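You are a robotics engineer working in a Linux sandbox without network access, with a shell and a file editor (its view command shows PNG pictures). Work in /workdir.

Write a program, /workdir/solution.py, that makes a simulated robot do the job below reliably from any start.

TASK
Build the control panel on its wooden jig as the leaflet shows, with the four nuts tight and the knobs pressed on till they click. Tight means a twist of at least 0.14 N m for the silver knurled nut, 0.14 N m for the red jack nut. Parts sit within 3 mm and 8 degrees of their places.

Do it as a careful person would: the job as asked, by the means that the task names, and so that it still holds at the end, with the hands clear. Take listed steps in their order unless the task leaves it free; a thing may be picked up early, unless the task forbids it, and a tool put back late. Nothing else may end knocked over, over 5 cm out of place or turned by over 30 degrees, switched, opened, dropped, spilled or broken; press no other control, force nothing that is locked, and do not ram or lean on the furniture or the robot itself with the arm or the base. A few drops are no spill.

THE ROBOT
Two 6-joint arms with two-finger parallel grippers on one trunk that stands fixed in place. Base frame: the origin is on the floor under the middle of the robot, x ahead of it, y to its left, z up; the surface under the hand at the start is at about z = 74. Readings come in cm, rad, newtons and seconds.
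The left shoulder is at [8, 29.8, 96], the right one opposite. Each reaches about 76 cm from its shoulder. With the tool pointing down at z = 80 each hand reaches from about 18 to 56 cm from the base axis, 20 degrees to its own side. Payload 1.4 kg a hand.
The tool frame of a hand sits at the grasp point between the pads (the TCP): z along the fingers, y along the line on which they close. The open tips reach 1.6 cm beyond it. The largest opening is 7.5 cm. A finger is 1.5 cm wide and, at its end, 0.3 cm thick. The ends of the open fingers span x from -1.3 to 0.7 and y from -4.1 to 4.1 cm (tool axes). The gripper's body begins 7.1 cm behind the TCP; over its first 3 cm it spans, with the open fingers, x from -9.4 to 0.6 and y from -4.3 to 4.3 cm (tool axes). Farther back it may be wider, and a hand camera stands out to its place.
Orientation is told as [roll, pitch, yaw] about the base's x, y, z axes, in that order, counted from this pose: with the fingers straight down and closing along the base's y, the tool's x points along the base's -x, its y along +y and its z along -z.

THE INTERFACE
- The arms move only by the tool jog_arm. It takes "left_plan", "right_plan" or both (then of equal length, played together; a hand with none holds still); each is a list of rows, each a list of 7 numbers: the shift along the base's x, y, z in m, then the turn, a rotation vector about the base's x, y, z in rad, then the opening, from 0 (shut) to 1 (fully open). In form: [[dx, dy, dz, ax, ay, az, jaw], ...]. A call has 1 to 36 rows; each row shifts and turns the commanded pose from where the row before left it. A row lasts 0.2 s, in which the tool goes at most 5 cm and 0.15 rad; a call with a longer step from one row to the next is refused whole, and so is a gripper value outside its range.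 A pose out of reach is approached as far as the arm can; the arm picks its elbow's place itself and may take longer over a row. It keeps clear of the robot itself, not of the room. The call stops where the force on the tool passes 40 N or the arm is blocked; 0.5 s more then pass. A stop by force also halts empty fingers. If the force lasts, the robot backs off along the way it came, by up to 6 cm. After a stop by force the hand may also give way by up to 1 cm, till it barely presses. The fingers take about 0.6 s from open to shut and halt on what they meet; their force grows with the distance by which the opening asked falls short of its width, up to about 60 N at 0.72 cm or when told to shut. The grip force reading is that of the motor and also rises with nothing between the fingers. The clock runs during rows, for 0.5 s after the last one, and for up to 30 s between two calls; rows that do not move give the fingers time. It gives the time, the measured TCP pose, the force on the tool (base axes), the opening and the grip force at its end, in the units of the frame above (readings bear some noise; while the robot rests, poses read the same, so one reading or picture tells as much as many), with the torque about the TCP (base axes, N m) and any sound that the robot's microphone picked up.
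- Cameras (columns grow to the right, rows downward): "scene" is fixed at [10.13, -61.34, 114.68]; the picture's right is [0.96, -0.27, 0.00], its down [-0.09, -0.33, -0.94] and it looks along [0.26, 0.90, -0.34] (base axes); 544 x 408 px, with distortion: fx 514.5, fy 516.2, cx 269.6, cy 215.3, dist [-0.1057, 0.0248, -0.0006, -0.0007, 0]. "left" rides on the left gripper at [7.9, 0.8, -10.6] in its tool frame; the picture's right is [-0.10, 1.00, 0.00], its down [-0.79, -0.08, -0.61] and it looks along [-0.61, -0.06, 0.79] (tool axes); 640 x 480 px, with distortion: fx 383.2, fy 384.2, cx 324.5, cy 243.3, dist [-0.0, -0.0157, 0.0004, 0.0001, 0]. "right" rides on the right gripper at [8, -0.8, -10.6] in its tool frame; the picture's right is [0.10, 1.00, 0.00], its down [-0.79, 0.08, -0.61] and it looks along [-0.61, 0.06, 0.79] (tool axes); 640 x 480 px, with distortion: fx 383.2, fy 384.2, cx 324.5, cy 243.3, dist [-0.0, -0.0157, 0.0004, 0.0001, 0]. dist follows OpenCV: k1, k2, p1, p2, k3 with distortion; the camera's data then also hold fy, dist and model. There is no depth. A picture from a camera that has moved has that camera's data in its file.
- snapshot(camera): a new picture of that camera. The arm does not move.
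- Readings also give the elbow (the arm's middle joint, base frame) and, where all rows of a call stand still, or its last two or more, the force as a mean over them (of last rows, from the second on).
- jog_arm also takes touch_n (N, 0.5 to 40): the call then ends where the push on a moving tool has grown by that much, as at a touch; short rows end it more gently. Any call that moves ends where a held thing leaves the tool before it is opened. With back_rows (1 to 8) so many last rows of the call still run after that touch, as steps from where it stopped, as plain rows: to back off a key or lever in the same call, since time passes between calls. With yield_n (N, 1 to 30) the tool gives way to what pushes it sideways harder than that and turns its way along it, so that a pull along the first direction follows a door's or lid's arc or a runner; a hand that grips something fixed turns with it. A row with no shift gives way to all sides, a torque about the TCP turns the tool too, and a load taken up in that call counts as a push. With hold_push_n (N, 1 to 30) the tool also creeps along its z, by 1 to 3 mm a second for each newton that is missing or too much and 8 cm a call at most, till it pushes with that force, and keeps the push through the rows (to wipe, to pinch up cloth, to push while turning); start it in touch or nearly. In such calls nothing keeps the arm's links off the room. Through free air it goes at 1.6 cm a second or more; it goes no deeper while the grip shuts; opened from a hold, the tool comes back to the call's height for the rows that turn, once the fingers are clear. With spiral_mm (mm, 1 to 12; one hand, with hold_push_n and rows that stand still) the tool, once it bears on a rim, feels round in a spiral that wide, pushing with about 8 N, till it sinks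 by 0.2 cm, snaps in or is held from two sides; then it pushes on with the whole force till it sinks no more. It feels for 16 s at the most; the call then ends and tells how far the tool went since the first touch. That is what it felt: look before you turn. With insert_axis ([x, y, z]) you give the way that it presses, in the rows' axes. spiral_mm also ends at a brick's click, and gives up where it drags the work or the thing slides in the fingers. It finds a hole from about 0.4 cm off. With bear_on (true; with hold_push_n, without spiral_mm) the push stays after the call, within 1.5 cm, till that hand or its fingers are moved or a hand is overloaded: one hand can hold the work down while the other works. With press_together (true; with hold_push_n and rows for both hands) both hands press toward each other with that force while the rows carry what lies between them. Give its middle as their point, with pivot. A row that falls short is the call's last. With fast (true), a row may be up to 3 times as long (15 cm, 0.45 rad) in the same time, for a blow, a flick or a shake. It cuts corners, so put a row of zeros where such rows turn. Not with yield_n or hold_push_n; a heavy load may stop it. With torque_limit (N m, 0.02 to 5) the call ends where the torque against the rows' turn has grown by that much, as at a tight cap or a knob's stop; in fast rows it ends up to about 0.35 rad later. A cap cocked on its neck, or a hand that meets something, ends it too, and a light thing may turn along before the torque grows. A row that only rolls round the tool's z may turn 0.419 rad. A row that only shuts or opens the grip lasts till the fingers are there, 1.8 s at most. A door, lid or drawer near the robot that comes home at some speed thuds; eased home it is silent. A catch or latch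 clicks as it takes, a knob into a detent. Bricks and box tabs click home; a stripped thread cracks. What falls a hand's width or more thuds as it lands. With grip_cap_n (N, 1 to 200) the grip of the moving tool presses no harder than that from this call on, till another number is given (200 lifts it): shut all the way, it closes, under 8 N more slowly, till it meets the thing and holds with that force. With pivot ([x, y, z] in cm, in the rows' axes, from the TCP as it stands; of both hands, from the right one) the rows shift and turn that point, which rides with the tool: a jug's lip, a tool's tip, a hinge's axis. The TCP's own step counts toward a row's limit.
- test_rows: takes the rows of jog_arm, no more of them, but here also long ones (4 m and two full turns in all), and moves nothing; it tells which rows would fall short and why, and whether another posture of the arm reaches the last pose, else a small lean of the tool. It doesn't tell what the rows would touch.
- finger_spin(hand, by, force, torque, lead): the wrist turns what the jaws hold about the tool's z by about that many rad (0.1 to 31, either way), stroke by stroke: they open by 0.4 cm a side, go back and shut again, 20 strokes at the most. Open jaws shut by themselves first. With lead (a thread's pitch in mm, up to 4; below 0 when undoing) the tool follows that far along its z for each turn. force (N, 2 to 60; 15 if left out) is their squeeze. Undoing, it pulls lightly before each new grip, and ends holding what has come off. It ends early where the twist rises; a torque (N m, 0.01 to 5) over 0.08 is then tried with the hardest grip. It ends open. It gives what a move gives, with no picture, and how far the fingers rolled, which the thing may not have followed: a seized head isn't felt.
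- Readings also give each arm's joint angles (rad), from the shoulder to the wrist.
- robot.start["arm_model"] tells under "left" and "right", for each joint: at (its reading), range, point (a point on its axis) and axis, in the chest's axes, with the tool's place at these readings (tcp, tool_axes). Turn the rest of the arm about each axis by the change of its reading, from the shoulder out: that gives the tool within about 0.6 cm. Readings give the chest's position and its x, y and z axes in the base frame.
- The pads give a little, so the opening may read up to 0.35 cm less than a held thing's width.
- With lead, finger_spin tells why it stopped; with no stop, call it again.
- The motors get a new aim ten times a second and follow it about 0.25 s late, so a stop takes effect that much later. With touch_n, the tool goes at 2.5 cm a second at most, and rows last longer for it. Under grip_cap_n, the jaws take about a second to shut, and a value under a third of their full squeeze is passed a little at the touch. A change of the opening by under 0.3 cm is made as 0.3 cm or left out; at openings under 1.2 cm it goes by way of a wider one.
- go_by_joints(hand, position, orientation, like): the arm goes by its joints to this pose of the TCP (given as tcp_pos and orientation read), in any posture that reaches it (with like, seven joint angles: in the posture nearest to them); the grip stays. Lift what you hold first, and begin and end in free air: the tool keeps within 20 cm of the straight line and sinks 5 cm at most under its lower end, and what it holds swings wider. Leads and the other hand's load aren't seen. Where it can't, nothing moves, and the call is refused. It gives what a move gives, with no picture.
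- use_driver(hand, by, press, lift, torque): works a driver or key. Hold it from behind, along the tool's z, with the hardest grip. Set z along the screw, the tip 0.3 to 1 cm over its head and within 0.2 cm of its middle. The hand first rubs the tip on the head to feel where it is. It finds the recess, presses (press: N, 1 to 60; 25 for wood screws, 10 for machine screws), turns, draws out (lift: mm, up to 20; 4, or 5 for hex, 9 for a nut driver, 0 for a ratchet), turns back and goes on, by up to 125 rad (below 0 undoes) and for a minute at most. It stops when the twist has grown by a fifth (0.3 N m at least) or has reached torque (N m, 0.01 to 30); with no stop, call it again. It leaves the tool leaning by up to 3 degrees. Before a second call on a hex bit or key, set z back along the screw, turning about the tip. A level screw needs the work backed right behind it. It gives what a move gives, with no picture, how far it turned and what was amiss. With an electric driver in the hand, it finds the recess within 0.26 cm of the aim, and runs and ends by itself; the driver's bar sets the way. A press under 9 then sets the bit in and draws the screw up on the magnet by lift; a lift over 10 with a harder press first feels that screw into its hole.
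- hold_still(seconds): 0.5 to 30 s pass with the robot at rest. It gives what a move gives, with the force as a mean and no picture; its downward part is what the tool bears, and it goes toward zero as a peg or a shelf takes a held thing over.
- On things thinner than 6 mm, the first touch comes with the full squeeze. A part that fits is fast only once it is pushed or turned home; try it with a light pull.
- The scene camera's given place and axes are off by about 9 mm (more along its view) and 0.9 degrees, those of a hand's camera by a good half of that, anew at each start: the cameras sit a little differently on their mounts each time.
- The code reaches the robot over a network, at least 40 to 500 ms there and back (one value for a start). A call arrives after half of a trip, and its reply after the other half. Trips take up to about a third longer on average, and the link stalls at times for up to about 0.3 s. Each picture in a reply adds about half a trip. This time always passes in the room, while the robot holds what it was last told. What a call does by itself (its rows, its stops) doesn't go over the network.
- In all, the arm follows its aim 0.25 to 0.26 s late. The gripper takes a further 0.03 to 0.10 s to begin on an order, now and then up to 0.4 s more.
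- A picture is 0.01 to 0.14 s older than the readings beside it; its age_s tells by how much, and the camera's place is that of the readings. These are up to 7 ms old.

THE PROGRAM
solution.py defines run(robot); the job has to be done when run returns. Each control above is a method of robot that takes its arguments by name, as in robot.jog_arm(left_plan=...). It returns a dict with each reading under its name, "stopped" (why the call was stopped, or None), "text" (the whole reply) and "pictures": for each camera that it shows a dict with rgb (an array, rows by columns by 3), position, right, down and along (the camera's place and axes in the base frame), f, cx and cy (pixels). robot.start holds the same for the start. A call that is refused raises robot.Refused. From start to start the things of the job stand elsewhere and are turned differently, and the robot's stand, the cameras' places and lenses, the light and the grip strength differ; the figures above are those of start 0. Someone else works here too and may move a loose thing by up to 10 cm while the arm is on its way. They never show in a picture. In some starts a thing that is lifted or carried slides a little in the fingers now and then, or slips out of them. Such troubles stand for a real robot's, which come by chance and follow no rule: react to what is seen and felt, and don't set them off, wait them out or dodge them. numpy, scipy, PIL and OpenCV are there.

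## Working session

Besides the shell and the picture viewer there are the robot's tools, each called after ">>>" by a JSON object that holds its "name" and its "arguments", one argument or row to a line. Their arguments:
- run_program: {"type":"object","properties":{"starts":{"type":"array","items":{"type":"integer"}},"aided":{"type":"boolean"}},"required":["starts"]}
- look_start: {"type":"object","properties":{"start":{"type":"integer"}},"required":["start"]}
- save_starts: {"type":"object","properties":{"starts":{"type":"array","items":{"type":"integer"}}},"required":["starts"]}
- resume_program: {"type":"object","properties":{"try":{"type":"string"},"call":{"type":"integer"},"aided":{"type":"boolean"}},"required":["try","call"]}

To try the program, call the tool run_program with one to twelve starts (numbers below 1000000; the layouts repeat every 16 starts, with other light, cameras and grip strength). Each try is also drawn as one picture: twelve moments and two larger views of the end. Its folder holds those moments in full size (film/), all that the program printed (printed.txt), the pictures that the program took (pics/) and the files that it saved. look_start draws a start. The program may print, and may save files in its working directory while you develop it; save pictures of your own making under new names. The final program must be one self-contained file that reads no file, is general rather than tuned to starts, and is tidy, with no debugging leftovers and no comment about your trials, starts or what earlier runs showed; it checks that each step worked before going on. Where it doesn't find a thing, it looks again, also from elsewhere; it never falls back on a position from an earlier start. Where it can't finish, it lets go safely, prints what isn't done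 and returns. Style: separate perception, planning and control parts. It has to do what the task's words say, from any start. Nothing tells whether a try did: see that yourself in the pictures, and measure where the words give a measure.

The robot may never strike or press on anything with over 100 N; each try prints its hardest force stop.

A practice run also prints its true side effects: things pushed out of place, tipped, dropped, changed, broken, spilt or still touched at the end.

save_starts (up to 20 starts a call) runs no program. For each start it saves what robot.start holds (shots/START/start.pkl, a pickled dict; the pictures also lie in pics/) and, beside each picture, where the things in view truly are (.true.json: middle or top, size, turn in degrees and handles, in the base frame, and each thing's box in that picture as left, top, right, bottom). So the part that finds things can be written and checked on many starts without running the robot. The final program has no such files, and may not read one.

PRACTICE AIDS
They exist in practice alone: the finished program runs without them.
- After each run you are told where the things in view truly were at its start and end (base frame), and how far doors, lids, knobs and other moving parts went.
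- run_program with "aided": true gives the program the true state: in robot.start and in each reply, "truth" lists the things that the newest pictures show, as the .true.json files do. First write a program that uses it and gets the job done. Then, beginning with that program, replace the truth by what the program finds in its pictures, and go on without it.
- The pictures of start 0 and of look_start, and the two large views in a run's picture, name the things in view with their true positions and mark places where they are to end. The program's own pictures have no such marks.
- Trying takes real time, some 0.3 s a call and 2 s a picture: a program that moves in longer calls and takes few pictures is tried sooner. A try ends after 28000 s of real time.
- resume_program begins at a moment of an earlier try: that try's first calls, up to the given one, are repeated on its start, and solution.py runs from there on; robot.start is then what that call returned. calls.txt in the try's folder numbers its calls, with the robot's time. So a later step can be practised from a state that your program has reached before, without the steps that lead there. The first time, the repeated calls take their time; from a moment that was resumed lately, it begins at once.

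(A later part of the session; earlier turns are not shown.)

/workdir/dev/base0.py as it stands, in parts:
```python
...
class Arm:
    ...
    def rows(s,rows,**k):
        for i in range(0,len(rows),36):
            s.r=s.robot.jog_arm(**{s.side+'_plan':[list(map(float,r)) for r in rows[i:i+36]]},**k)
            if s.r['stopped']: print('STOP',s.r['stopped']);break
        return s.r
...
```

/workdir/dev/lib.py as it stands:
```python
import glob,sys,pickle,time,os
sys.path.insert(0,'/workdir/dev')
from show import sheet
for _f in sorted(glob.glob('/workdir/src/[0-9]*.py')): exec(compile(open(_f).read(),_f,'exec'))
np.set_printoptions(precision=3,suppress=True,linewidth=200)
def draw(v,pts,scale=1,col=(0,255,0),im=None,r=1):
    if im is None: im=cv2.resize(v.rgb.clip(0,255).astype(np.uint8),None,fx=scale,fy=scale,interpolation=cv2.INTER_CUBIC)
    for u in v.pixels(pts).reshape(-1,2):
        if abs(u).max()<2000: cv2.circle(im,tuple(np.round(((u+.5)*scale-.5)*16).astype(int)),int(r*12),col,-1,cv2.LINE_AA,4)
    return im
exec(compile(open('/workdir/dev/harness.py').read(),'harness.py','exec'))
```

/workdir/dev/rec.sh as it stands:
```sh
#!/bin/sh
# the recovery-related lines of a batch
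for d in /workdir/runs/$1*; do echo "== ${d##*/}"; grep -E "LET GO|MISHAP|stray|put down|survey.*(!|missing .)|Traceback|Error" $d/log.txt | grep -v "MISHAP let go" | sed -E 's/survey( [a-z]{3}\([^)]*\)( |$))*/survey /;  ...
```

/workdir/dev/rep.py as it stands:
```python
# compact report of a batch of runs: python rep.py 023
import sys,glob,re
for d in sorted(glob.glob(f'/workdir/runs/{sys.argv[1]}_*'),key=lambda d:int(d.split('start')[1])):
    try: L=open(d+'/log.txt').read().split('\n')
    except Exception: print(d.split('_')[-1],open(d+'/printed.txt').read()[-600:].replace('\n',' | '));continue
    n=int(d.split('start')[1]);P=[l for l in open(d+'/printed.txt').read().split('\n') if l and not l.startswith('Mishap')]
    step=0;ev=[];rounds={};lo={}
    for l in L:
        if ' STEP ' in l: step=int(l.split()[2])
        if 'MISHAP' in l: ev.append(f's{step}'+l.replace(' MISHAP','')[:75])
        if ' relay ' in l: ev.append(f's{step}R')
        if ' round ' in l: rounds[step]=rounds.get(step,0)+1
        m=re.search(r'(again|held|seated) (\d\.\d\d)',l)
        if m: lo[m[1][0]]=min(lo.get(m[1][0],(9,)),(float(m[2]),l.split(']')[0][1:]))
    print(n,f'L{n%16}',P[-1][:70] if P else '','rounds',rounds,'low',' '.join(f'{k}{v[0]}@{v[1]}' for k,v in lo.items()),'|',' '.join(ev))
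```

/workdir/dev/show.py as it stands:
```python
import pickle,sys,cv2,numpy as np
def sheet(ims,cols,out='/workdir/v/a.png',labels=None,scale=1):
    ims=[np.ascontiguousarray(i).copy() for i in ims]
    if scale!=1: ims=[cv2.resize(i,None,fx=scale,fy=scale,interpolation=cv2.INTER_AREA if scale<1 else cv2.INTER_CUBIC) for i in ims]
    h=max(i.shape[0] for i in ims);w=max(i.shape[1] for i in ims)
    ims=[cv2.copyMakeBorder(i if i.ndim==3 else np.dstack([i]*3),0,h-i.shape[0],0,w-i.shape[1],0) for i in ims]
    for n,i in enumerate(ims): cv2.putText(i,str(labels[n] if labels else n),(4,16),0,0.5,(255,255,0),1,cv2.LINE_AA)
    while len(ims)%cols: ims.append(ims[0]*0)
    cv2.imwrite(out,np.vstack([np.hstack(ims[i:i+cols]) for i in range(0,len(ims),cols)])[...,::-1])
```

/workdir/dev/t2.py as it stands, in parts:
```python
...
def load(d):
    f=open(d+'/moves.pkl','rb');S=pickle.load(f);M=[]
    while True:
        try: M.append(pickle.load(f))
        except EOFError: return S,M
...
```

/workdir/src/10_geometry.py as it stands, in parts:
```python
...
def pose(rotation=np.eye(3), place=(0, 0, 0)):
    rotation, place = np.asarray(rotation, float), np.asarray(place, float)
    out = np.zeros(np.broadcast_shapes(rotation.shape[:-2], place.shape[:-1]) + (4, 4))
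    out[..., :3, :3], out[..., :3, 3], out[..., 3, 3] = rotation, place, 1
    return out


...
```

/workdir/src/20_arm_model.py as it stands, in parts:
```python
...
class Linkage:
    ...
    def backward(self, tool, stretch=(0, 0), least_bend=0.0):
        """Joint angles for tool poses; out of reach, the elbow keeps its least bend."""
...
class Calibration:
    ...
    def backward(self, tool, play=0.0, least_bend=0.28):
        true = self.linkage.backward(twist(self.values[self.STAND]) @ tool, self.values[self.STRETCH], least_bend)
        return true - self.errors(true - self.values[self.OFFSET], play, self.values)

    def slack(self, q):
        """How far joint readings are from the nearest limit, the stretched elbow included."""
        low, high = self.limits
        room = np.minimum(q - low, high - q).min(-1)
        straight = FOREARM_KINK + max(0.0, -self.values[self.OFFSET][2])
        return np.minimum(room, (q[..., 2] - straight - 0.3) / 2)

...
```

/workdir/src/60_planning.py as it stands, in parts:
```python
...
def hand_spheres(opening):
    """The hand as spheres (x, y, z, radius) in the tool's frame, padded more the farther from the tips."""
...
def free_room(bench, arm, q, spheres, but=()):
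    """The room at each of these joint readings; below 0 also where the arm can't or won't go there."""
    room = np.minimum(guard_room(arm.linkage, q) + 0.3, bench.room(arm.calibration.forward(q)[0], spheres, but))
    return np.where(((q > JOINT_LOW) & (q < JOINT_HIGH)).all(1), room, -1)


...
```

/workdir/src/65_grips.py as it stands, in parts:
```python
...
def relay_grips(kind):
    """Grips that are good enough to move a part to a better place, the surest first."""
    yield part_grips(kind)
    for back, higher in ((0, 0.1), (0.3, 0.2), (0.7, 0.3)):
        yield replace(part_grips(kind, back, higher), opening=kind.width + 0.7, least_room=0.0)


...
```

>>> {"name": "run_program", "arguments": {
  "starts": [416,419,422,425,427,430],
  "aided": true
}}

```text
start 416: the program ran to its end; ended at 1557 s after 678 calls; force stops 0; side effects: none; picture: runs/043_start416/film.png
truly, at the start (base frame, cm): large volume potentiometer middle [27.7, 30.6, 75.8], turned -83.0 degrees; large volume potentiometer middle [32.5, 23.9, 75.8], turned -105.0 degrees; blue tone potentiometer middle [38.4, 29.6, 75.8], turned 72.0 degrees; black jack socket middle [41.3, 18.3, 75.0], turned 94.0 degrees; tapered control panel middle [25.3, 2.1, 74.8], turned -86.0 degrees; silver knurled nut middle [44.8, 7.8, 74.4], turned -10.0 degrees; silver knurled nut middle [32.4, -7.6, 74.4], turned -179.0 degrees; silver knurled nut middle [19.3, -3.0, 74.4], turned 29.0 degrees; red jack nut middle [42.7, -10.7, 74.4], turned -178.0 degrees; black skirted knob middle [44.6, 12.7, 74.9], turned 166.0 degrees; black skirted knob middle [23.5, 23.9, 74.9], turned -32.0 degrees; black skirted knob middle [47.7, 26.2, 74.9], turned -9.0 degrees; steel pole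 piece middle [27.0, -18.0, 75.8], turned -90.0 degrees; steel pole piece middle [31.0, -18.0, 75.8], turned -90.0 degrees; steel pole piece middle [35.0, -18.0, 75.8], turned -90.0 degrees; steel pole piece middle [27.0, -22.0, 75.8], turned -90.0 degrees
truly, at the end (base frame, cm): large volume potentiometer middle [33.4, 12.2, 77.7], turned -92.0 degrees; blue tone potentiometer middle [33.4, 7.8, 77.7], turned -93.0 degrees; black jack socket middle [33.4, 3.4, 76.9], turned -93.0 degrees; tapered control panel middle [34.0, 10.0, 77.4], turned -90.0 degrees; silver knurled nut middle [33.9, 16.6, 77.9], turned 27.0 degrees; silver knurled nut middle [34.0, 12.2, 77.9], turned -139.0 degrees; silver knurled nut middle [34.0, 7.8, 77.9], turned -123.0 degrees; red jack nut middle [34.0, 3.3, 77.9], turned -163.0 degrees; black skirted knob middle [34.0, 12.2, 79.4], turned 156.0 degrees; black skirted knob middle [33.9, 16.6, 79.4], turned 17.0 degrees; black skirted knob middle [34.0, 7.8, 79.4], turned 31.0 degrees; green pickup base middle [21.3, -35.5, 76.2], turned -90.0 degrees; grey bar magnet middle [27.5, -51.5, 74.4], turned -90.0 degrees; grey bar magnet middle [22.5, -51.5, 74.4], turned -90.0 degrees; wound coil middle [34.0, -52.0, 74.7], turned -90.0 degrees; short spreader middle [36.0, 55.8, 76.4], turned 0.0 degrees
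done 678

start 419: the program ran to its end; ended at 1827 s after 761 calls; force stops 0; side effects: none; picture: runs/043_start419/film.png
truly, at the start (base frame, cm): large volume potentiometer middle [52.7, 6.1, 75.8], turned 16.0 degrees; large volume potentiometer middle [33.6, 7.1, 75.8], turned -55.0 degrees; blue tone potentiometer middle [58.9, -7.8, 75.8], turned 53.0 degrees; black jack socket middle [47.4, -23.5, 75.0], turned -172.0 degrees; tapered control panel middle [35.9, -14.7, 74.7], turned -85.0 degrees; silver knurled nut middle [28.7, 0.8, 74.4], turned -7.0 degrees; silver knurled nut middle [27.8, -22.6, 74.4], turned 11.0 degrees; silver knurled nut middle [52.3, -6.4, 74.4], turned -44.0 degrees; red jack nut middle [33.8, -1.7, 74.4], turned -20.0 degrees; black skirted knob middle [51.3, -1.2, 74.9], turned -22.0 degrees; black skirted knob middle [28.1, -27.9, 74.9], turned -126.0 degrees; black skirted knob middle [47.7, -30.2, 74.9], turned -158.0 degrees; steel pole piece middle [37.0, -38.0, 75.8], turned -90.0 degrees; steel pole piece middle [41.0, -38.0, 75.8], turned -90.0 degrees; steel pole piece middle [37.0, -42.0, 75.8], turned -90.0 degrees; steel pole piece middle [45.0, -38.0, 75.8], turned -90.0 degrees
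truly, at the end (base frame, cm): large volume potentiometer middle [43.4, -7.8, 77.7], turned -92.0 degrees; large volume potentiometer middle [43.4, -3.4, 77.7], turned -92.0 degrees; blue tone potentiometer middle [43.5, -12.2, 77.7], turned -92.0 degrees; black jack socket middle [43.4, -16.6, 76.9], turned -93.0 degrees; tapered control panel middle [44.0, -10.0, 77.4], turned -89.0 degrees; silver knurled nut middle [44.0, -3.5, 77.9], turned -48.0 degrees; silver knurled nut middle [43.9, -7.9, 77.9], turned 6.0 degrees; silver knurled nut middle [44.0, -12.2, 77.9], turned 66.0 degrees; red jack nut middle [44.0, -16.7, 77.9], turned -41.0 degrees; black skirted knob middle [44.0, -3.5, 79.4], turned -23.0 degrees; black skirted knob middle [44.0, -12.2, 79.4], turned -92.0 degrees; black skirted knob middle [43.9, -7.9, 79.4], turned -128.0 degrees; steel pole piece middle [37.0, -42.0, 75.8], turned -90.0 degrees; steel pole piece middle [37.0, -38.0, 75.8], turned -90.0 degrees; steel pole piece middle [41.0, -42.0, 75.8], turned -90.0 degrees; steel pole piece middle [41.0, -38.0, 75.8], turned -90.0 degrees
Mishap: stopped in row 9 (right hand): the held thing left the tool; the commanded pose is now the measured one
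done 761

start 422: the program ran to its end; ended at 1601 s after 761 calls; force stops 0; side effects: none; picture: runs/043_start422/film.png
truly, at the start (base frame, cm): large volume potentiometer middle [59.1, 9.4, 75.8], turned 139.0 degrees; large volume potentiometer middle [35.9, 20.3, 75.8], turned -171.0 degrees; blue tone potentiometer middle [60.1, -4.4, 75.8], turned -53.0 degrees; black jack socket middle [48.4, 12.0, 75.0], turned 140.0 degrees; tapered control panel middle [37.0, 0.0, 75.1], turned -90.0 degrees; silver knurled nut middle [42.0, -9.6, 74.4], turned -102.0 degrees; silver knurled nut middle [33.1, -4.0, 74.4], turned 34.0 degrees; silver knurled nut middle [41.5, -21.7, 74.4], turned -137.0 degrees; red jack nut middle [53.5, 8.6, 74.4], turned -150.0 degrees; black skirted knob middle [54.3, -4.3, 74.9], turned -75.0 degrees; black skirted knob middle [40.8, -14.9, 74.9], turned 73.0 degrees; black skirted knob middle [56.4, -13.5, 74.9], turned -35.0 degrees; steel pole piece middle [42.0, -28.0, 75.8], turned -90.0 degrees; steel pole piece middle [46.0, -28.0, 75.8], turned -90.0 degrees; steel pole piece middle [42.0, -32.0, 75.8], turned -90.0 degrees; steel pole piece middle [46.0, -32.0, 75.8], turned -90.0 degrees
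truly, at the end (base frame, cm): large volume potentiometer middle [48.4, 2.2, 77.7], turned -92.0 degrees; large volume potentiometer middle [48.3, 6.6, 77.7], turned -92.0 degrees; blue tone potentiometer middle [48.4, -2.2, 77.7], turned -92.0 degrees; black jack socket middle [48.3, -6.6, 76.9], turned -93.0 degrees; tapered control panel middle [49.0, -0.1, 77.4], turned -89.0 degrees; silver knurled nut middle [48.9, 6.6, 77.9], turned -125.0 degrees; silver knurled nut middle [48.9, 2.2, 77.9], turned 28.0 degrees; silver knurled nut middle [49.0, -2.3, 77.9], turned -101.0 degrees; red jack nut middle [49.0, -6.7, 77.9], turned 162.0 degrees; black skirted knob middle [49.0, -2.3, 79.4], turned -45.0 degrees; black skirted knob middle [48.9, 6.6, 79.4], turned 93.0 degrees; black skirted knob middle [48.9, 2.2, 79.4], turned -15.0 degrees; green pickup base middle [36.3, -45.5, 76.2], turned -90.0 degrees; steel pole piece middle [42.0, -32.0, 75.8], turned -90.0 degrees; steel pole piece middle [42.0, -28.0, 75.8], turned -90.0 degrees; steel pole piece middle [46.0, -32.0, 75.8], turned -90.0 degrees
Mishap: the tone potentiometer is no longer where it was
done 761

start 425: the program ran to its end; ended at 1583 s after 774 calls; force stops 0; side effects: none; picture: runs/043_start425/film.png
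truly, at the start (base frame, cm): large volume potentiometer middle [50.8, -2.0, 75.8], turned -89.0 degrees; large volume potentiometer middle [40.4, 12.7, 75.8], turned 138.0 degrees; blue tone potentiometer middle [28.2, 14.3, 75.8], turned 147.0 degrees; black jack socket middle [45.5, 9.3, 75.0], turned -20.0 degrees; tapered control panel middle [27.2, -1.5, 75.1], turned -92.0 degrees; silver knurled nut middle [38.9, -20.2, 74.4], turned 52.0 degrees; silver knurled nut middle [22.3, -25.6, 74.4], turned 153.0 degrees; silver knurled nut middle [44.0, -1.5, 74.4], turned -7.0 degrees; red jack nut middle [34.1, -16.5, 74.4], turned -115.0 degrees; black skirted knob middle [52.8, 4.8, 74.9], turned 130.0 degrees; black skirted knob middle [45.2, -25.7, 74.9], turned -68.0 degrees; black skirted knob middle [44.2, -17.2, 74.9], turned -105.0 degrees; steel pole piece middle [36.0, -33.0, 75.8], turned -90.0 degrees; steel pole piece middle [32.0, -33.0, 75.8], turned -90.0 degrees; steel pole piece middle [40.0, -33.0, 75.8], turned -90.0 degrees; steel pole piece middle [44.0, -33.0, 75.8], turned -90.0 degrees
truly, at the end (base frame, cm): large volume potentiometer middle [38.4, 1.6, 77.7], turned -89.0 degrees; large volume potentiometer middle [38.4, -2.8, 77.7], turned -91.0 degrees; blue tone potentiometer middle [38.4, -7.2, 77.7], turned -93.0 degrees; black jack socket middle [38.4, -11.6, 76.9], turned -93.0 degrees; tapered control panel middle [39.0, -5.0, 77.4], turned -89.0 degrees; silver knurled nut middle [39.0, -2.8, 77.9], turned 107.0 degrees; silver knurled nut middle [39.0, -7.3, 77.9], turned 115.0 degrees; silver knurled nut middle [38.9, 1.6, 77.9], turned 56.0 degrees; red jack nut middle [39.0, -11.7, 77.9], turned -155.0 degrees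; black skirted knob middle [38.9, 1.6, 79.4], turned 120.0 degrees; black skirted knob middle [39.0, -2.8, 79.4], turned -18.0 degrees; black skirted knob middle [39.0, -7.3, 79.4], turned -105.0 degrees; steel pole piece middle [32.0, -37.0, 75.8], turned -90.0 degrees; green pickup base middle [26.3, -50.5, 76.2], turned -90.0 degrees; steel pole piece middle [32.0, -33.0, 75.8], turned -90.0 degrees; steel pole piece middle [36.0, -37.0, 75.8], turned -90.0 degrees
Mishap: stopped in row 1 (left hand): the held thing left the tool; the commanded pose is now the measured one
Mishap: the plate isn't at its place
Mishap: the red nut is no longer where it was
done 774

start 427: the program ran to its end; ended at 1497 s after 722 calls; force stops 0; side effects: none; picture: runs/043_start427/film.png
truly, at the start (base frame, cm): large volume potentiometer middle [45.3, 1.7, 75.8], turned -101.0 degrees; large volume potentiometer middle [27.7, 5.2, 75.8], turned 166.0 degrees; blue tone potentiometer middle [35.4, 2.3, 75.8], turned 124.0 degrees; black jack socket middle [37.2, 7.7, 75.0], turned -98.0 degrees; tapered control panel middle [24.6, -10.2, 75.1], turned -94.0 degrees; silver knurled nut middle [42.2, -22.6, 74.4], turned -146.0 degrees; silver knurled nut middle [41.5, -12.4, 74.4], turned -39.0 degrees; silver knurled nut middle [17.1, 5.5, 74.4], turned -143.0 degrees; red jack nut middle [25.5, -16.9, 74.4], turned 146.0 degrees; black skirted knob middle [34.3, -28.6, 74.9], turned 142.0 degrees; black skirted knob middle [24.0, -24.6, 74.9], turned -109.0 degrees; black skirted knob middle [44.1, -32.5, 74.9], turned -117.0 degrees; steel pole piece middle [31.0, -38.0, 75.8], turned -90.0 degrees; steel pole piece middle [35.0, -38.0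, 75.8], turned -90.0 degrees; steel pole piece middle [27.0, -38.0, 75.8], turned -90.0 degrees; steel pole piece middle [39.0, -38.0, 75.8], turned -90.0 degrees
truly, at the end (base frame, cm): blue tone potentiometer middle [33.4, -12.2, 77.7], turned -93.0 degrees; black jack socket middle [33.4, -16.6, 76.9], turned -93.0 degrees; tapered control panel middle [33.9, -10.0, 77.4], turned -89.0 degrees; silver knurled nut middle [33.9, -3.4, 77.9], turned -100.0 degrees; silver knurled nut middle [34.0, -12.3, 77.9], turned 42.0 degrees; red jack nut middle [34.0, -16.7, 77.9], turned 80.0 degrees; black skirted knob middle [33.9, -3.4, 79.4], turned -178.0 degrees; black skirted knob middle [33.9, -7.8, 79.4], turned -91.0 degrees; black skirted knob middle [34.0, -12.3, 79.4], turned -98.0 degrees; steel pole piece middle [27.0, -42.0, 75.8], turned -90.0 degrees; steel pole piece middle [27.0, -38.0, 75.8], turned -90.0 degrees; steel pole piece middle [31.0, -42.0, 75.8], turned -90.0 degrees; steel pole piece middle [31.0, -38.0, 75.8], turned -90.0 degrees; steel pole piece middle [35.0, -42.0, 75.8], turned -90.0 degrees; short spreader middle [36.0, 35.8, 76.4], turned 0.0 degrees; steel pole piece middle [35.0, -38.0, 75.8], turned -90.0 degrees
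Mishap: no red nut is to be seen
Mishap: the knob is no longer where it was
done 722

start 430: the program ran to its end; ended at 1602 s after 817 calls; force stops 0; side effects: none; picture: runs/043_start430/film.png
truly, at the start (base frame, cm): large volume potentiometer middle [46.2, -12.0, 75.8], turned -165.0 degrees; large volume potentiometer middle [46.5, 13.7, 75.8], turned -71.0 degrees; blue tone potentiometer middle [59.0, 12.2, 75.8], turned 49.0 degrees; black jack socket middle [46.3, 20.8, 75.0], turned 140.0 degrees; tapered control panel middle [38.7, 1.9, 75.1], turned -89.0 degrees; silver knurled nut middle [52.9, 7.5, 74.4], turned 141.0 degrees; silver knurled nut middle [30.6, 14.0, 74.4], turned -124.0 degrees; silver knurled nut middle [45.5, -22.4, 74.4], turned 152.0 degrees; red jack nut middle [38.9, -20.9, 74.4], turned 152.0 degrees; black skirted knob middle [59.6, -15.3, 74.9], turned 85.0 degrees; black skirted knob middle [50.9, -18.3, 74.9], turned -12.0 degrees; black skirted knob middle [40.1, 15.2, 74.9], turned -40.0 degrees; green pickup base middle [36.3, -45.5, 76.2], turned -90.0 degrees; steel pole piece middle [42.0, -32.0, 75.8], turned -90.0 degrees; grey bar magnet middle [37.5, -61.5, 74.4], turned -90.0 degrees; steel pole piece middle [42.0, -28.0, 75.8], turned -90.0 degrees
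truly, at the end (base frame, cm): large volume potentiometer middle [48.4, 2.2, 77.7], turned -91.0 degrees; blue tone potentiometer middle [48.4, -2.2, 77.7], turned -91.0 degrees; black jack socket middle [48.3, -6.6, 76.9], turned -93.0 degrees; tapered control panel middle [48.9, 0.0, 77.4], turned -90.0 degrees; silver knurled nut middle [49.0, -2.3, 77.9], turned 97.0 degrees; silver knurled nut middle [48.9, 2.2, 77.9], turned -159.0 degrees; red jack nut middle [49.0, -6.7, 77.9], turned 175.0 degrees; black skirted knob middle [48.9, 2.2, 79.4], turned 105.0 degrees; black skirted knob middle [49.0, -2.3, 79.4], turned -2.0 degrees; black skirted knob middle [48.9, 6.5, 79.4], turned -140.0 degrees; green pickup base middle [36.3, -45.5, 76.2], turned -90.0 degrees; steel pole piece middle [42.0, -32.0, 75.8], turned -90.0 degrees; steel pole piece middle [42.0, -28.0, 75.8], turned -90.0 degrees; steel pole piece middle [46.0, -32.0, 75.8], turned -90.0 degrees; short spreader middle [51.0, 45.8, 76.4], turned 0.0 degrees; grey bar magnet middle [37.5, -61.5, 74.4], turned -90.0 degrees
Mishap: the silver nut can't be reached
Mishap: the nut isn't on its thread
done 817
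```

```bash
cd /workdir; python dev/rep.py 043; dev/rec.sh 043; cat dev/show.sh
```

```text
416 L0 done 678 rounds {} low a0.77@612 h0.65@443 s0.71@533 | s4R s4R s7R
419 L3 done 761 rounds {} low a0.73@405 h0.55@678 s0.11@596 | s2R s4R s9[590] stopped in row 9 (right hand): the held thing left the tool; the comm s9R
422 L6 done 761 rounds {1: 1, 4: 1, 6: 1, 9: 1} low a0.07@147 h0.62@606 s0.19@154 | s1R s2[147] the tone potentiometer is no longer where it was s3R s8R
425 L9 done 774 rounds {} low a0.01@594 h0.65@399 s0.11@601 | s2[132] stopped in row 1 (left hand): the held thing left the tool; the comma s4[223] the plate isn't at its place s8[596] the red nut is no longer where it was
427 L11 done 722 rounds {} low a0.0@613 h0.67@409 s0.04@621 | s7R s8[500] no red nut is to be seen s9[615] the knob is no longer where it was
430 L14 done 817 rounds {} low a0.77@321 h0.63@664 s0.15@430 | s2R s3R s3R s7[422] the silver nut can't be reached s7R s7[583] the nut isn't on its thread
== 043_start416
== 043_start419
[590] MISHAP stopped in row 9 (right hand): the held thing left the tool; the commanded pose is now the measured one
[669]  stray kno (-15.2 -7.3 -1.6) ev 2.5 (-15.3 -7.2 -1.4)t99 true(-15.3 -7.2 -1.4)t99
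[669] survey kno(-16 -6)! missing
[676]  put down (-7.2 12.8 -2.2)lean 15 tilt 45
[691]  stray kno (-7.0 13.0 -1.2) ev 5.5 (-7.1 13.1 -1.6)t0 true(-7.1 13.1 -1.6)t0
== 043_start422
[147] MISHAP the tone potentiometer is no longer where it was
== 043_start425
[132] MISHAP stopped in row 1 (left hand): the held thing left the tool; the commanded pose is now the measured one
[223] MISHAP the plate isn't at its place
[596] MISHAP the red nut is no longer where it was
== 043_start427
[92] survey missing red
[500] MISHAP no red nut is to be seen
[615] MISHAP the knob is no longer where it was
== 043_start430
[422] MISHAP the silver nut can't be reached
[583] MISHAP the nut isn't on its thread
#!/bin/sh
awk -F'[][]' -v a=$2 -v b=$3 '$2>=a && $2<=b' /workdir/runs/$1/log.txt | cut -c1-${4:-150}; echo
```

View /workdir/runs/043_start430/film.png

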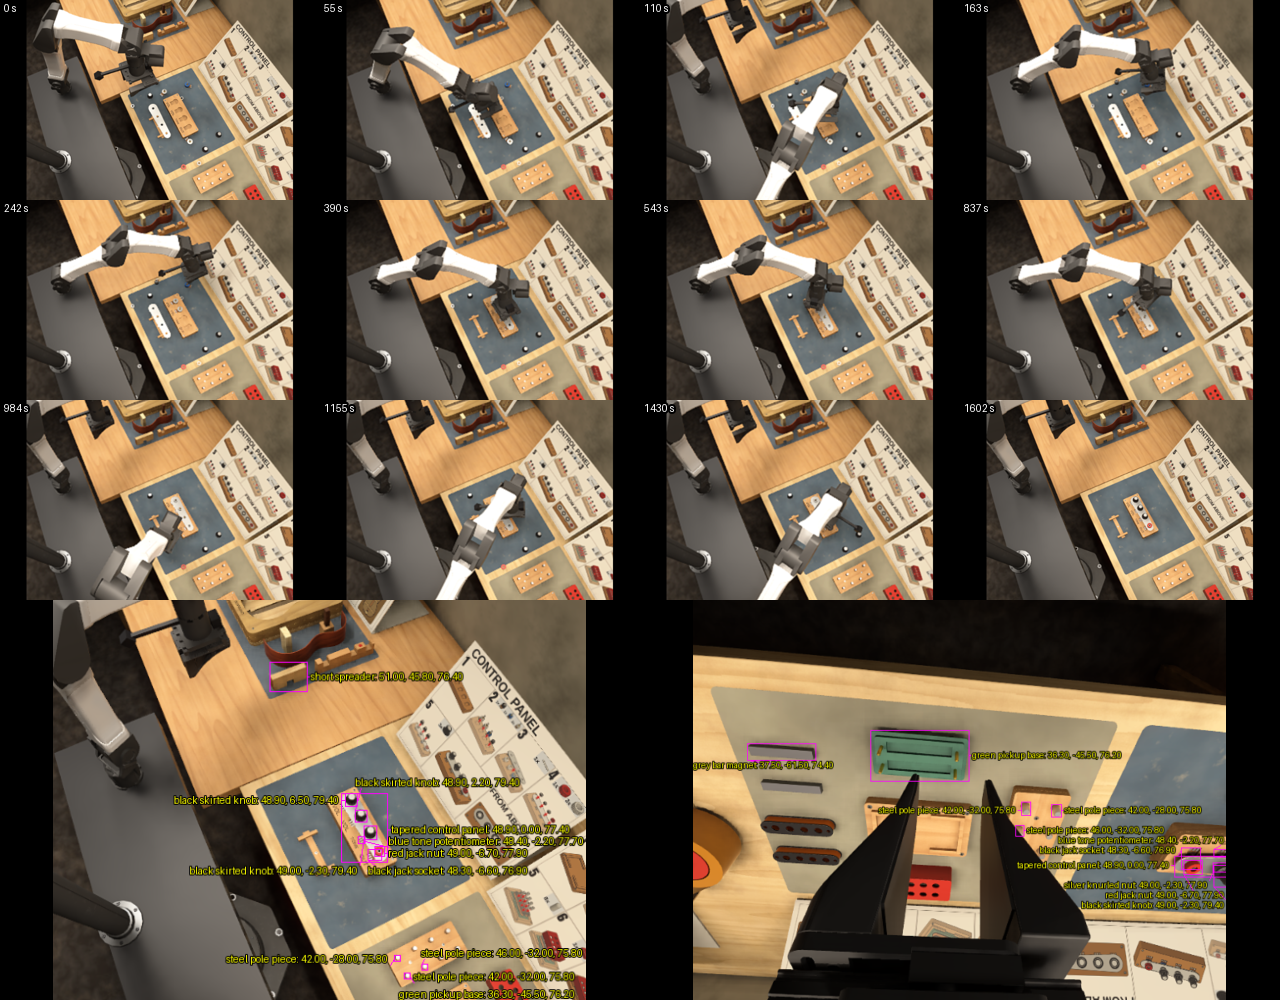

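```bash
cd /workdir; dev/show.sh 043_start430 415 620 | grep -v "  stroke [0-9.]*/" | cut -c1-140; dev/show.sh 043_start430 560 600
```

```text
[418] STOP stopped in row 4 (left hand): the torque grew by the amount asked; the commanded pose is now the measured one
[422]  seated 0.72 (-0.00 -0.01 -0.07)(1 0 -0) jig 1 err(-0.0 0.1 -0.1)
[422] STEP 7 cpu 31
[422] MISHAP the silver nut can't be reached
[426]  seated 0.28 (0.12 0.00 -0.19)(-0 2 -0) jig 1 err(0.1 -4.3 -0.2)
[428]  seated 0.19 (-0.02 0.04 -0.19)(-1 -1 -0) jig 1 err(-0.0 -4.3 -0.2)
[430]  seated 0.15 (0.03 0.02 0.32)(-0 0 -0) jig 1 err(0.0 -4.3 0.3)
[455] survey sil(5 8) kno(-8 15) kno(12 -15) red(-9 -21) kno(3 -18) missing
[455] relay silver nut (4.8 7.5 -2.5) left cost 2.9 yaw -0 tilt 10 out(-0.8 0.0 4.5)
[458]  again 0.90 (0.05 -0.02 -0.00) jig 1 err(0.0 0.0 -0.0)
[462]  down (0.01 0.02 -0.16) F(3 -1 -1) M0.01 o2.42
[463]  shut F(2 -1 2) M-0.01 o1.63
[465]  held 0.80/0.00 (-0.19 -0.01 -0.05)(-0 0 0) jig 1 (-0.04 0.02 -0.06) err(-0.1 -0.0 0.1)
[467]  held 0.64/0.00 (0.01 0.01 0.00)(0 1 -0) jig 1 (0.00 -0.01 0.03) err(-0.1 0.1 0.1)
[469]  down (-0.06 0.00 0.02) F(-0 2 2) M0.02 o1.63
[471] pick silver nut (-13.0 -10.0 -2.5) right cost 1.3 yaw 30 tilt 20 out(0.0 0.0 4.5)
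[474]  again 0.85 (0.06 -0.00 0.01) jig 1 err(0.0 -0.1 0.0)
[476]  down (0.01 0.07 0.01) F(0 -1 1) M-0.01 o2.86
[477]  shut F(0 -1 1) M-0.03 o1.69
[479]  held 0.71/0.00 (-0.01 -0.16 -0.04)(1 -0 -0) jig 1 (0.01 -0.03 0.02) err(-0.1 -0.0 -0.0)
[482]  held 0.72/0.00 (0.01 0.06 -0.03)(-2 -0 0) jig 1 (0.01 0.01 0.01) err(-0.0 -0.0 -0.0)
[487]   load z2.30 (0.01 -0.04 0.28)(-0 -0 0) F(0 1 1) M-0.02 o1.69
[489]  held 0.65/0.00 (0.00 0.01 -0.01)(-0 -0 -0) jig 1 (-0.00 0.02 0.03) err(-0.0 -0.0 -0.0)
[494]   load z1.40 (-0.01 0.02 0.18)(0 0 -0) F(-1 -0 4) M0.01 o1.69
[497] strokes ('right', np.float64(15.0), np.float64(2.3))
[501]  down (0.01 -0.06 0.02) F(-0 -0 -0) M0.00 o2.59
[582]  shut F(1 -0 3) M0.03 o0.43
[583]  shut F(2 -0 2) M0.03 o0.43
[583] MISHAP the nut isn't on its thread
[588]  seated 0.97 (0.05 -0.00 -0.22)(1 0 -0) jig 1 err(-0.1 -0.1 -0.3)
[591]  seated 0.82 (-0.01 0.06 -0.02)(-2 1 -0) jig 1 err(-0.1 -0.0 -0.1)
[593]  seated 0.54 (0.03 0.01 0.13)(-0 1 0) jig 1 err(-0.1 -0.1 0.0)
[593] strokes ('right', np.float64(15.0), np.float64(2.3))
[599]  down (0.12 0.12 0.28) F(1 -0 -0) M0.01 o2.75
[613] STOP stopped in row 7 (right hand): the torque grew by the amount asked; the commanded pose is now the measured one
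[619] STOP stopped in row 4 (right hand): the torque grew by the amount asked; the commanded pose is now the measured one

[561]   stroke 2.26/2.27 F(3 1 1) M0.03 o1.66
[567]   stroke 2.26/2.27 F(-3 -3 -1) M0.03 o1.63
[571]   stroke 2.26/2.27 F(3 2 0) M0.04 o1.68
[577]   stroke 2.26/2.27 F(-2 -3 -2) M0.01 o1.62
[582]  shut F(1 -0 3) M0.03 o0.43
[583]  shut F(2 -0 2) M0.03 o0.43
[583] MISHAP the nut isn't on its thread
[588]  seated 0.97 (0.05 -0.00 -0.22)(1 0 -0) jig 1 err(-0.1 -0.1 -0.3)
[591]  seated 0.82 (-0.01 0.06 -0.02)(-2 1 -0) jig 1 err(-0.1 -0.0 -0.1)
[593]  seated 0.54 (0.03 0.01 0.13)(-0 1 0) jig 1 err(-0.1 -0.1 0.0)
[593] strokes ('right', np.float64(15.0), np.float64(2.3))
[599]  down (0.12 0.12 0.28) F(1 -0 -0) M0.01 o2.75
```

```bash
cd /workdir; dev/show.sh 043_start425 195 285; dev/show.sh 043_start427 85 95 250; dev/show.sh 043_start427 495 545 250
```

```text
[195]  shut F(0 0 3) M0.01 o3.39
[197]  held 0.88/0.00 (-0.01 -0.02 -0.03)(0 1 -0) jig 1 (-0.01 -0.05 -0.04) err(-0.1 -0.0 -0.1)0
[200]  held 0.86/0.00 (-0.00 0.01 -0.03)(0 1 0) jig 1 (-0.03 0.01 -0.04) err(-0.0 0.1 -0.2)0
[205]   load z2.50 (-0.01 0.02 0.25)(0 -0 0) F(-0 1 -1) M-0.01 o3.39
[207]  held 0.85/0.00 (-0.00 0.00 0.01)(-0 0 0) jig 1 (-0.07 0.00 -0.07) err(-0.1 0.1 -0.1)0
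[212]   load z0.92 (0.06 -0.00 0.31)(0 -0 -0) F(-0 1 6) M0.04 o3.39
[215]  seated 0.89 (0.10 0.02 0.32)(-2 1 -0) jig 1 err(0.0 0.1 -0.1)-0
[217]  seated 0.95 (0.11 -0.04 0.27)(-2 0 0) jig 1 err(0.0 0.1 -0.1)0
[219]  seated 0.97 (0.13 -0.05 0.35)(-3 3 -0) jig 1 err(0.0 0.0 -0.0)-0
[223]  seated 0.89 (0.08 -0.07 0.35)(-2 0 -0) jig 1 err(-0.0 0.0 -0.0)-0
[223] MISHAP the plate isn't at its place
[228]  seated 0.95 (0.14 -0.05 0.33)(-2 1 0) jig 1 err(0.0 0.1 -0.1)0
[231]  seated 0.89 (0.08 -0.07 0.37)(-3 1 -0) jig 1 err(-0.0 0.0 -0.0)-0
[233]  seated 0.97 (0.09 -0.04 0.46)(-2 1 0) jig 1 err(-0.0 0.1 0.1)0
[258] survey pla(1 -0) sil(6 3) sil(1 -15) red(-4 -12) sil(-16 -21) kno(7 -21) kno(15 10) kno(6 -12) missing
[258] pick plate (1.0 -0.0 1.3) right cost 0.9 yaw 90 tilt -2 out(0.0 0.0 4.5)
[260]  again 0.93 (-0.03 0.01 0.01) jig 1 err(0.0 0.1 -0.1)-0
[262]  down (0.04 -0.02 0.00) F(-2 -1 1) M0.00 o4.78
[263]  shut F(-1 1 1) M0.02 o3.57
[265]  held 0.85/0.00 (0.00 -0.03 0.03)(-0 0 0) jig 1 (-0.02 0.00 -0.08) err(0.0 0.0 -0.2)0
[268]  held 0.87/0.00 (-0.01 -0.01 0.01)(-0 -0 0) jig 1 (-0.05 -0.04 -0.11) err(-0.0 0.1 -0.1)-0
[273]   load z2.50 (0.05 0.03 -0.02)(0 -0 0) F(-0 0 -1) M0.01 o3.57
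[275]  held 0.88/0.00 (-0.01 0.00 0.02)(-0 0 0) jig 1 (-0.00 -0.01 0.01) err(0.0 -0.0 -0.0)0
[280]   load z0.92 (0.03 -0.00 0.08)(0 -0 -0) F(2 2 3) M0.03 o3.57
[283]  seated 0.92 (0.03 0.00 -0.03)(0 -1 -0) jig 1 err(0.0 0.0 -0.0)-0
[283] STEP 5 cpu 36
[283] pick silver nut (6.0 3.5 -2.5) right cost 1.0 yaw -0 tilt 10 out(0.0 0.0 4.5)
[285]  again 0.87 (0.01 0.02 0.01) jig 0 err(0.1 0.0 0.0)

[92] survey pla(-8 -0) sil(9 -13) sil(8 -2) kno(-9 -15) kno(1 -19) kno(11 -23) sil(-16 16) jac(5 18) vol(-5 15) ton(2 12) vol(13 12) missing red
[92] pick volume potentiometer (-5.5 14.7 -2.5) left cost 0.8 yaw -94 tilt 0 out(0.0 0.0 4.5)
[95]  again 0.91 (0.01 -0.01 0.01) jig 1 err(0.0 0.0 0.0)0

[495] STOP stopped in row 8 (right hand): the torque grew by the amount asked; the commanded pose is now the measured one
[495]   stroke 0.35/1.20 F(0 0 -0) M0.01 o1.62
[500]  seated 0.81 (-0.01 -0.10 0.09)(0 2 0) jig 1 err(-0.0 0.0 0.1)
[500] STEP 8 cpu 43
[500] MISHAP no red nut is to be seen
[503]  seated 0.10 (0.00 0.01 0.01)(-0 0 -0) jig 1 err(8.5 0.2 3.5)
[505]  seated 0.18 (0.02 0.05 0.37)(-1 0 -0) jig 1 err(8.5 0.3 3.9)
[508]  seated 0.10 (0.04 -0.02 0.04)(0 1 -0) jig 1 err(8.5 0.2 3.5)
[533] survey red(-8 -7) kno(-9 -15) kno(11 -22) kno(1 -19) missing
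[533] pick red nut (-7.6 -6.9 -2.5) right cost 0.8 yaw 110 tilt 0 out(0.0 0.0 4.5)
[536]  again 0.90 (0.01 0.00 -0.02) jig 1 err(0.0 -0.1 -0.0)
[540]  down (0.01 0.03 0.10) F(-0 -1 0) M0.04 o3.25
[541]  shut F(-1 -0 -0) M0.01 o2.02
[543]  held 0.82/0.00 (-0.01 0.03 -0.01)(1 0 0) jig 1 (-0.01 -0.03 -0.03) err(-0.0 0.0 -0.2)
```

```bash
cd /workdir; cat > dev/t6.py <<'E'
import sys,pickle,numpy as np
sys.path.insert(0,'/workdir/dev')
from lib import *
d=sys.argv[1];a,b=int(sys.argv[2]),int(sys.argv[3])
f=open(f'/workdir/runs/{d}/moves.pkl','rb');st=pickle.load(f)
np.set_printoptions(precision=2,suppress=True,linewidth=200)
while True:
    try: n,side,rows,opt,x,stop,oor=pickle.load(f)
    except EOFError: break
    if a<=n<=b: print(n,side[0],len(rows),'d',rows[:,:3].sum(0)*100,'r',rows[:,3:6].sum(0),'pos',np.array(x[side+'_tcp_pos']),'q',np.array(x[side+'_joint angles'])[[0,1,3,4,5,6]],'o',x[side+'_opening'],'F',np.round(x[side+'_contact_force']),'STOP' if stop else '','OOR' if oor else '')
E
python dev/t6.py 043_start430 553 604
```

```text
553 r 1 d [-0.05 -0.03 -0.07] r [0. 0. 0.] pos [49.59 -2.58 79.91] q [ 0.56  1.15  0.75  1.16  1.33 -1.18] o 2.73 F [-0.  0.  1.]  
554 r 1 d [0. 0. 0.] r [0. 0. 0.] pos [49.35 -2.53 79.84] q [ 0.56  1.15  0.75  1.17  1.33 -1.18] o 1.66 F [-0.  0.  3.]  
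555 r 18 d [-0.59  0.56 -0.24] r [-0.05 -0.04 -2.27] pos [48.95 -2.27 79.73] q [0.58 1.13 0.8  1.12 1.82 1.07] o 1.66 F [-3. -4.  3.]  
556 r 1 d [0. 0. 0.] r [0. 0. 0.] pos [48.93 -2.39 79.67] q [0.58 1.13 0.81 1.11 1.83 1.07] o 2.67 F [0. 1. 0.]  
557 r 18 d [ 0.5  -0.63  0.1 ] r [0.05 0.05 2.26] pos [49.54 -2.67 79.66] q [ 0.56  1.16  0.75  1.16  1.33 -1.18] o 2.67 F [-2. -2.  0.]  
558 r 1 d [-0.04  0.06  0.  ] r [-0. -0.  0.] pos [49.42 -2.59 79.64] q [ 0.56  1.16  0.75  1.16  1.33 -1.18] o 2.67 F [ 1.  1. -0.]  
559 r 1 d [-0.09  0.1  -0.01] r [-0. -0.  0.] pos [49.38 -2.5  79.62] q [ 0.56  1.16  0.75  1.16  1.33 -1.18] o 2.67 F [-1. -1.  1.]  
560 r 1 d [0. 0. 0.] r [0. 0. 0.] pos [49.28 -2.53 79.61] q [ 0.56  1.15  0.76  1.16  1.33 -1.18] o 1.66 F [-0. -1.  0.]  
561 r 18 d [-0.45  0.42 -0.14] r [-0.05 -0.06 -2.27] pos [48.93 -2.27 79.63] q [0.58 1.13 0.8  1.11 1.82 1.07] o 1.66 F [3. 1. 1.]  
562 r 1 d [0. 0. 0.] r [0. 0. 0.] pos [48.93 -2.14 79.59] q [0.58 1.14 0.79 1.13 1.83 1.08] o 2.67 F [-2. -1.  0.]  
563 r 18 d [ 0.5  -0.63  0.1 ] r [0.05 0.06 2.26] pos [49.42 -2.76 79.57] q [ 0.56  1.15  0.76  1.16  1.33 -1.18] o 2.67 F [-4. -3.  1.]  
564 r 1 d [-0.02  0.03  0.  ] r [0. 0. 0.] pos [49.36 -2.64 79.62] q [ 0.56  1.15  0.76  1.16  1.33 -1.17] o 2.67 F [-1. -0.  0.]  
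565 r 1 d [-0.12  0.13 -0.05] r [-0.    0.    0.01] pos [49.19 -2.63 79.52] q [ 0.56  1.15  0.76  1.16  1.33 -1.18] o 2.67 F [ 1.  0. -0.]  
566 r 1 d [0. 0. 0.] r [0. 0. 0.] pos [49.21 -2.62 79.53] q [ 0.56  1.15  0.76  1.16  1.33 -1.19] o 1.63 F [1. 0. 0.]  
567 r 18 d [-0.39  0.45 -0.1 ] r [-0.06 -0.07 -2.27] pos [48.81 -2.24 79.45] q [0.58 1.14 0.79 1.13 1.82 1.07] o 1.63 F [-3. -3. -1.]  
568 r 1 d [0. 0. 0.] r [0. 0. 0.] pos [48.85 -2.29 79.5 ] q [0.58 1.14 0.78 1.13 1.82 1.07] o 2.73 F [-0.  0.  0.]  
569 r 18 d [ 0.52 -0.61  0.1 ] r [0.06 0.06 2.26] pos [49.38 -2.76 79.59] q [ 0.56  1.17  0.73  1.19  1.33 -1.19] o 2.73 F [-3. -2.  0.]  
570 r 1 d [0. 0. 0.] r [0. 0. 0.] pos [49.31 -2.82 79.4 ] q [ 0.56  1.16  0.75  1.17  1.33 -1.19] o 1.68 F [-4. -2. -1.]  
571 r 18 d [-0.52  0.61 -0.1 ] r [-0.06 -0.07 -2.26] pos [48.8  -2.2  79.38] q [0.58 1.14 0.79 1.13 1.81 1.07] o 1.68 F [3. 2. 0.]  
572 r 1 d [0. 0. 0.] r [0. 0. 0.] pos [48.81 -2.2  79.37] q [0.58 1.14 0.79 1.13 1.82 1.07] o 2.68 F [-2. -0. -1.]  
573 r 18 d [ 0.52 -0.61  0.1 ] r [0.06 0.06 2.26] pos [49.39 -2.62 79.65] q [ 0.56  1.17  0.73  1.18  1.33 -1.18] o 2.68 F [ 3.  0. -0.]  
574 r 1 d [0. 0. 0.] r [0. 0. 0.] pos [49.35 -2.67 79.6 ] q [ 0.56  1.17  0.73  1.18  1.33 -1.18] o 2.68 F [-0.  2.  1.]  
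575 r 1 d [0.12 0.05 0.11] r [ 0.   -0.01 -0.  ] pos [49.44 -2.68 79.52] q [ 0.56  1.17  0.74  1.18  1.33 -1.18] o 2.68 F [1. 1. 1.]  
576 r 1 d [0. 0. 0.] r [0. 0. 0.] pos [49.42 -2.62 79.58] q [ 0.56  1.16  0.75  1.17  1.33 -1.18] o 1.62 F [2. 2. 0.]  
577 r 18 d [-0.39  0.7   0.09] r [-0.03 -0.05 -2.27] pos [48.94 -2.2  79.72] q [0.58 1.14 0.78 1.13 1.82 1.07] o 1.62 F [-2. -3. -2.]  
578 r 1 d [0. 0. 0.] r [0. 0. 0.] pos [49.07 -2.06 79.75] q [0.58 1.14 0.78 1.13 1.82 1.07] o 2.71 F [1. 0. 0.]  
579 r 18 d [ 0.51 -0.62  0.1 ] r [0.03 0.04 2.26] pos [49.63 -2.57 79.91] q [ 0.56  1.16  0.73  1.17  1.33 -1.18] o 2.71 F [4. 2. 0.]  
580 r 1 d [-0. -0.  0.] r [-0.  0. -0.] pos [49.59 -2.62 79.86] q [ 0.56  1.16  0.74  1.17  1.33 -1.18] o 2.71 F [2. 1. 0.]  
581 r 1 d [0.04 0.04 0.03] r [ 0. -0. -0.] pos [49.58 -2.59 79.84] q [ 0.56  1.15  0.75  1.16  1.33 -1.18] o 2.71 F [2. 1. 0.]  
582 r 1 d [0. 0. 0.] r [0. 0. 0.] pos [49.34 -2.68 80.11] q [ 0.56  1.15  0.74  1.18  1.33 -1.18] o 0.43 F [ 1. -0.  3.]  
583 r 1 d [0. 0. 0.] r [0. 0. 0.] pos [49.34 -2.69 80.11] q [ 0.56  1.15  0.74  1.18  1.33 -1.18] o 0.43 F [ 2. -0.  2.]  
584 r 1 d [0. 0. 0.] r [0. 0. 0.] pos [49.59 -2.57 80.  ] q [ 0.56  1.15  0.75  1.16  1.33 -1.18] o 2.75 F [ 3.  2. -0.]  
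585 r 4 d [0.23 0.12 4.09] r [ 0.01 -0.01 -0.  ] pos [49.8  -2.44 83.85] q [ 0.56  1.14  0.61  1.3   1.33 -1.18] o 2.75 F [ 0.  1. -1.]  
586 r 36 d [-1.49 -0.75  1.2 ] r [-0.18  0.59 -2.89] pos [48.39 -3.26 85.12] q [0.42 0.94 1.01 1.14 1.41 1.63] o 7.5 F [3. 1. 0.]  
587 r 12 d [ 1.65 -0.84 -1.18] r [-0.02  0.06 -0.36] pos [49.98 -4.11 84.1 ] q [0.41 0.93 1.06 1.11 1.42 1.97] o 7.5 F [ 2.  1. -0.]  
589 r 36 d [-4.01 -0.96  0.54] r [-0.16 -0.2   3.12] pos [46.1  -4.95 84.63] q [ 0.65  1.05  0.78  1.32  1.61 -0.92] o 7.5 F [ 2.  2. -1.]  
590 r 17 d [ 2.02  3.09 -0.35] r [-0.06  0.03  0.72] pos [48.03 -1.87 84.26] q [ 0.7   1.12  0.67  1.38  1.65 -1.57] o 7.5 F [-2. -1.  0.]  
592 r 23 d [-0.32 -0.97  1.86] r [ 0.3  -0.08 -1.56] pos [47.63 -2.89 86.16] q [ 0.58  1.08  0.65  1.26  1.56 -0.13] o 7.5 F [-2. -1. -0.]  
594 r 16 d [ 1.71  0.07 -4.21] r [0.12 0.02 1.04] pos [49.34 -2.82 81.96] q [ 0.56  1.14  0.69  1.24  1.32 -1.18] o 2.75 F [-3. -1.  0.]  
596 r 2 d [-0.11  0.18 -1.86] r [-0.01 -0.    0.01] pos [49.27 -2.61 80.  ] q [ 0.56  1.17  0.71  1.21  1.33 -1.18] o 2.75 F [-4. -1.  0.]  
597 r 1 d [0.12 0.13 0.24] r [ 0.   -0.01  0.  ] pos [49.43 -2.58 80.15] q [ 0.56  1.16  0.72  1.2   1.33 -1.19] o 2.75 F [-3. -1.  0.]  
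598 r 1 d [0.06 0.09 0.19] r [ 0.   -0.01 -0.  ] pos [49.51 -2.35 80.55] q [ 0.57  1.15  0.73  1.18  1.33 -1.18] o 2.75 F [-3. -2.  0.]  
599 r 4 d [-0.06 -0.13 -0.75] r [-0.  0. -0.] pos [49.37 -2.5  79.75] q [ 0.57  1.15  0.77  1.15  1.33 -1.18] o 2.75 F [ 1. -0. -0.]  
600 r 1 d [0. 0. 0.] r [0. 0. 0.] pos [49.36 -2.53 79.79] q [ 0.56  1.16  0.74  1.17  1.33 -1.18] o 1.6 F [-4. -2. -0.]  
601 r 18 d [-0.41  0.51 -0.1 ] r [-0.04 -0.06 -2.27] pos [48.92 -2.24 79.78] q [0.58 1.13 0.8  1.12 1.82 1.07] o 1.6 F [2. 1. 2.]  
602 r 1 d [0. 0. 0.] r [0. 0. 0.] pos [48.95 -2.2  79.69] q [0.58 1.13 0.8  1.11 1.82 1.07] o 2.71 F [-0.  0.  1.]  
603 r 18 d [ 0.49 -0.64  0.1 ] r [0.04 0.05 2.26] pos [49.52 -2.55 79.73] q [ 0.56  1.16  0.74  1.16  1.34 -1.18] o 2.71 F [ 3.  1. -0.]  
604 r 1 d [0. 0. 0.] r [0. 0. 0.] pos [49.5  -2.54 79.69] q [ 0.56  1.16  0.74  1.16  1.34 -1.18] o 2.71 F [-0. -0.  1.]  
```

```bash
cd /workdir; cat dev/lib.py | head -60; cat > dev/t7.py <<'E'
import sys,pickle,numpy as np
sys.path.insert(0,'/workdir/dev')
from lib import *
import lib, trace_
b=pickle.load(open(sys.argv[1],'rb'))
np.set_printoptions(precision=2,suppress=True,linewidth=200)
for t in b.bench.loose: print(t.kind.name,t.place)
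part=[t for t in b.bench.loose if t.kind is SILVER_NUT][0]
for grips in relay_grips(part.kind):
    for arm in b.arms:
        tools=part.frame@grips.poses
        for name,way in (('up.1',0.1*UP),('up',LIFT*UP),('slant',tools[...,:3,2]*LIFT/np.minimum(tools[...,2:3,2],-.5))):
            stops = pose(place=np.array([0, 0.2, 0.5, 1])[:, None] * np.asarray(way)[..., None, :]) @ tools[..., None, :, :]
            q = arm.calibration.backward(stops);slack=arm.calibration.slack(q).min(-1)
            good=slack>0.03
            room=free_room(b.bench,arm,q[good].reshape(-1,6),hand_spheres(grips.opening),[part]).reshape(-1,4).min(1) if good.any() else np.zeros(0)
            print(arm.side,grips.opening,name,good.sum(),np.sort(room)[::-1][:5])
E
python dev/t7.py runs/043_start430/ck_422.pkl
```

```text
import glob,sys,pickle,time,os
sys.path.insert(0,'/workdir/dev')
from show import sheet
for _f in sorted(glob.glob('/workdir/src/[0-9]*.py')): exec(compile(open(_f).read(),_f,'exec'))
np.set_printoptions(precision=3,suppress=True,linewidth=200)
def draw(v,pts,scale=1,col=(0,255,0),im=None,r=1):
    if im is None: im=cv2.resize(v.rgb.clip(0,255).astype(np.uint8),None,fx=scale,fy=scale,interpolation=cv2.INTER_CUBIC)
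    for u in v.pixels(pts).reshape(-1,2):
        if abs(u).max()<2000: cv2.circle(im,tuple(np.round(((u+.5)*scale-.5)*16).astype(int)),int(r*12),col,-1,cv2.LINE_AA,4)
    return im
exec(compile(open('/workdir/dev/harness.py').read(),'harness.py','exec'))
knob [-8.04 15.2  -2.5 ]
knob [ 11.56 -15.25  -2.5 ]
red nut [ -9.24 -20.9   -2.5 ]
knob [  2.76 -18.41  -2.5 ]
silver nut [ 4.84  7.53 -2.5 ]
knob [ 4.65  8.96 -2.5 ]
left 2.9 up.1 213 [-0.54 -0.55 -0.55 -0.57 -0.57]
left 2.9 up 198 [-0.55 -0.55 -0.56 -0.57 -0.59]
left 2.9 slant 187 [-0.54 -0.57 -0.59 -0.61 -0.61]
right 2.9 up.1 33 [-0.57 -0.65 -0.66 -0.71 -0.71]
right 2.9 up 28 [-0.65 -0.66 -0.71 -0.8  -0.8 ]
right 2.9 slant 33 [-0.59 -0.72 -0.73 -0.77 -0.77]
left 2.4 up.1 213 [-0.5  -0.5  -0.54 -0.54 -0.54]
left 2.4 up 195 [-0.5  -0.51 -0.56 -0.56 -0.59]
left 2.4 slant 187 [-0.5  -0.51 -0.51 -0.53 -0.54]
right 2.4 up.1 33 [-0.67 -0.67 -0.67 -0.68 -0.68]
right 2.4 up 28 [-0.61 -0.65 -0.67 -0.7  -0.72]
right 2.4 slant 33 [-0.59 -0.62 -0.67 -0.67 -0.67]
left 2.4 up.1 211 [-0.5  -0.53 -0.54 -0.54 -0.54]
left 2.4 up 180 [-0.5  -0.54 -0.55 -0.57 -0.57]
left 2.4 slant 187 [-0.5 -0.5 -0.5 -0.5 -0.5]
right 2.4 up.1 30 [-0.5  -0.6  -0.66 -0.67 -0.68]
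right 2.4 up 27 [-0.6  -0.6  -0.6  -0.66 -0.67]
right 2.4 slant 30 [-0.5  -0.63 -0.63 -0.66 -0.67]
left 2.4 up.1 211 [-0.29 -0.38 -0.45 -0.46 -0.47]
left 2.4 up 178 [-0.38 -0.47 -0.48 -0.5  -0.5 ]
left 2.4 slant 187 [-0.29 -0.38 -0.45 -0.46 -0.48]
right 2.4 up.1 29 [-0.5  -0.55 -0.56 -0.58 -0.61]
right 2.4 up 27 [-0.5  -0.55 -0.56 -0.58 -0.61]
right 2.4 slant 30 [-0.5  -0.55 -0.56 -0.58 -0.61]
```

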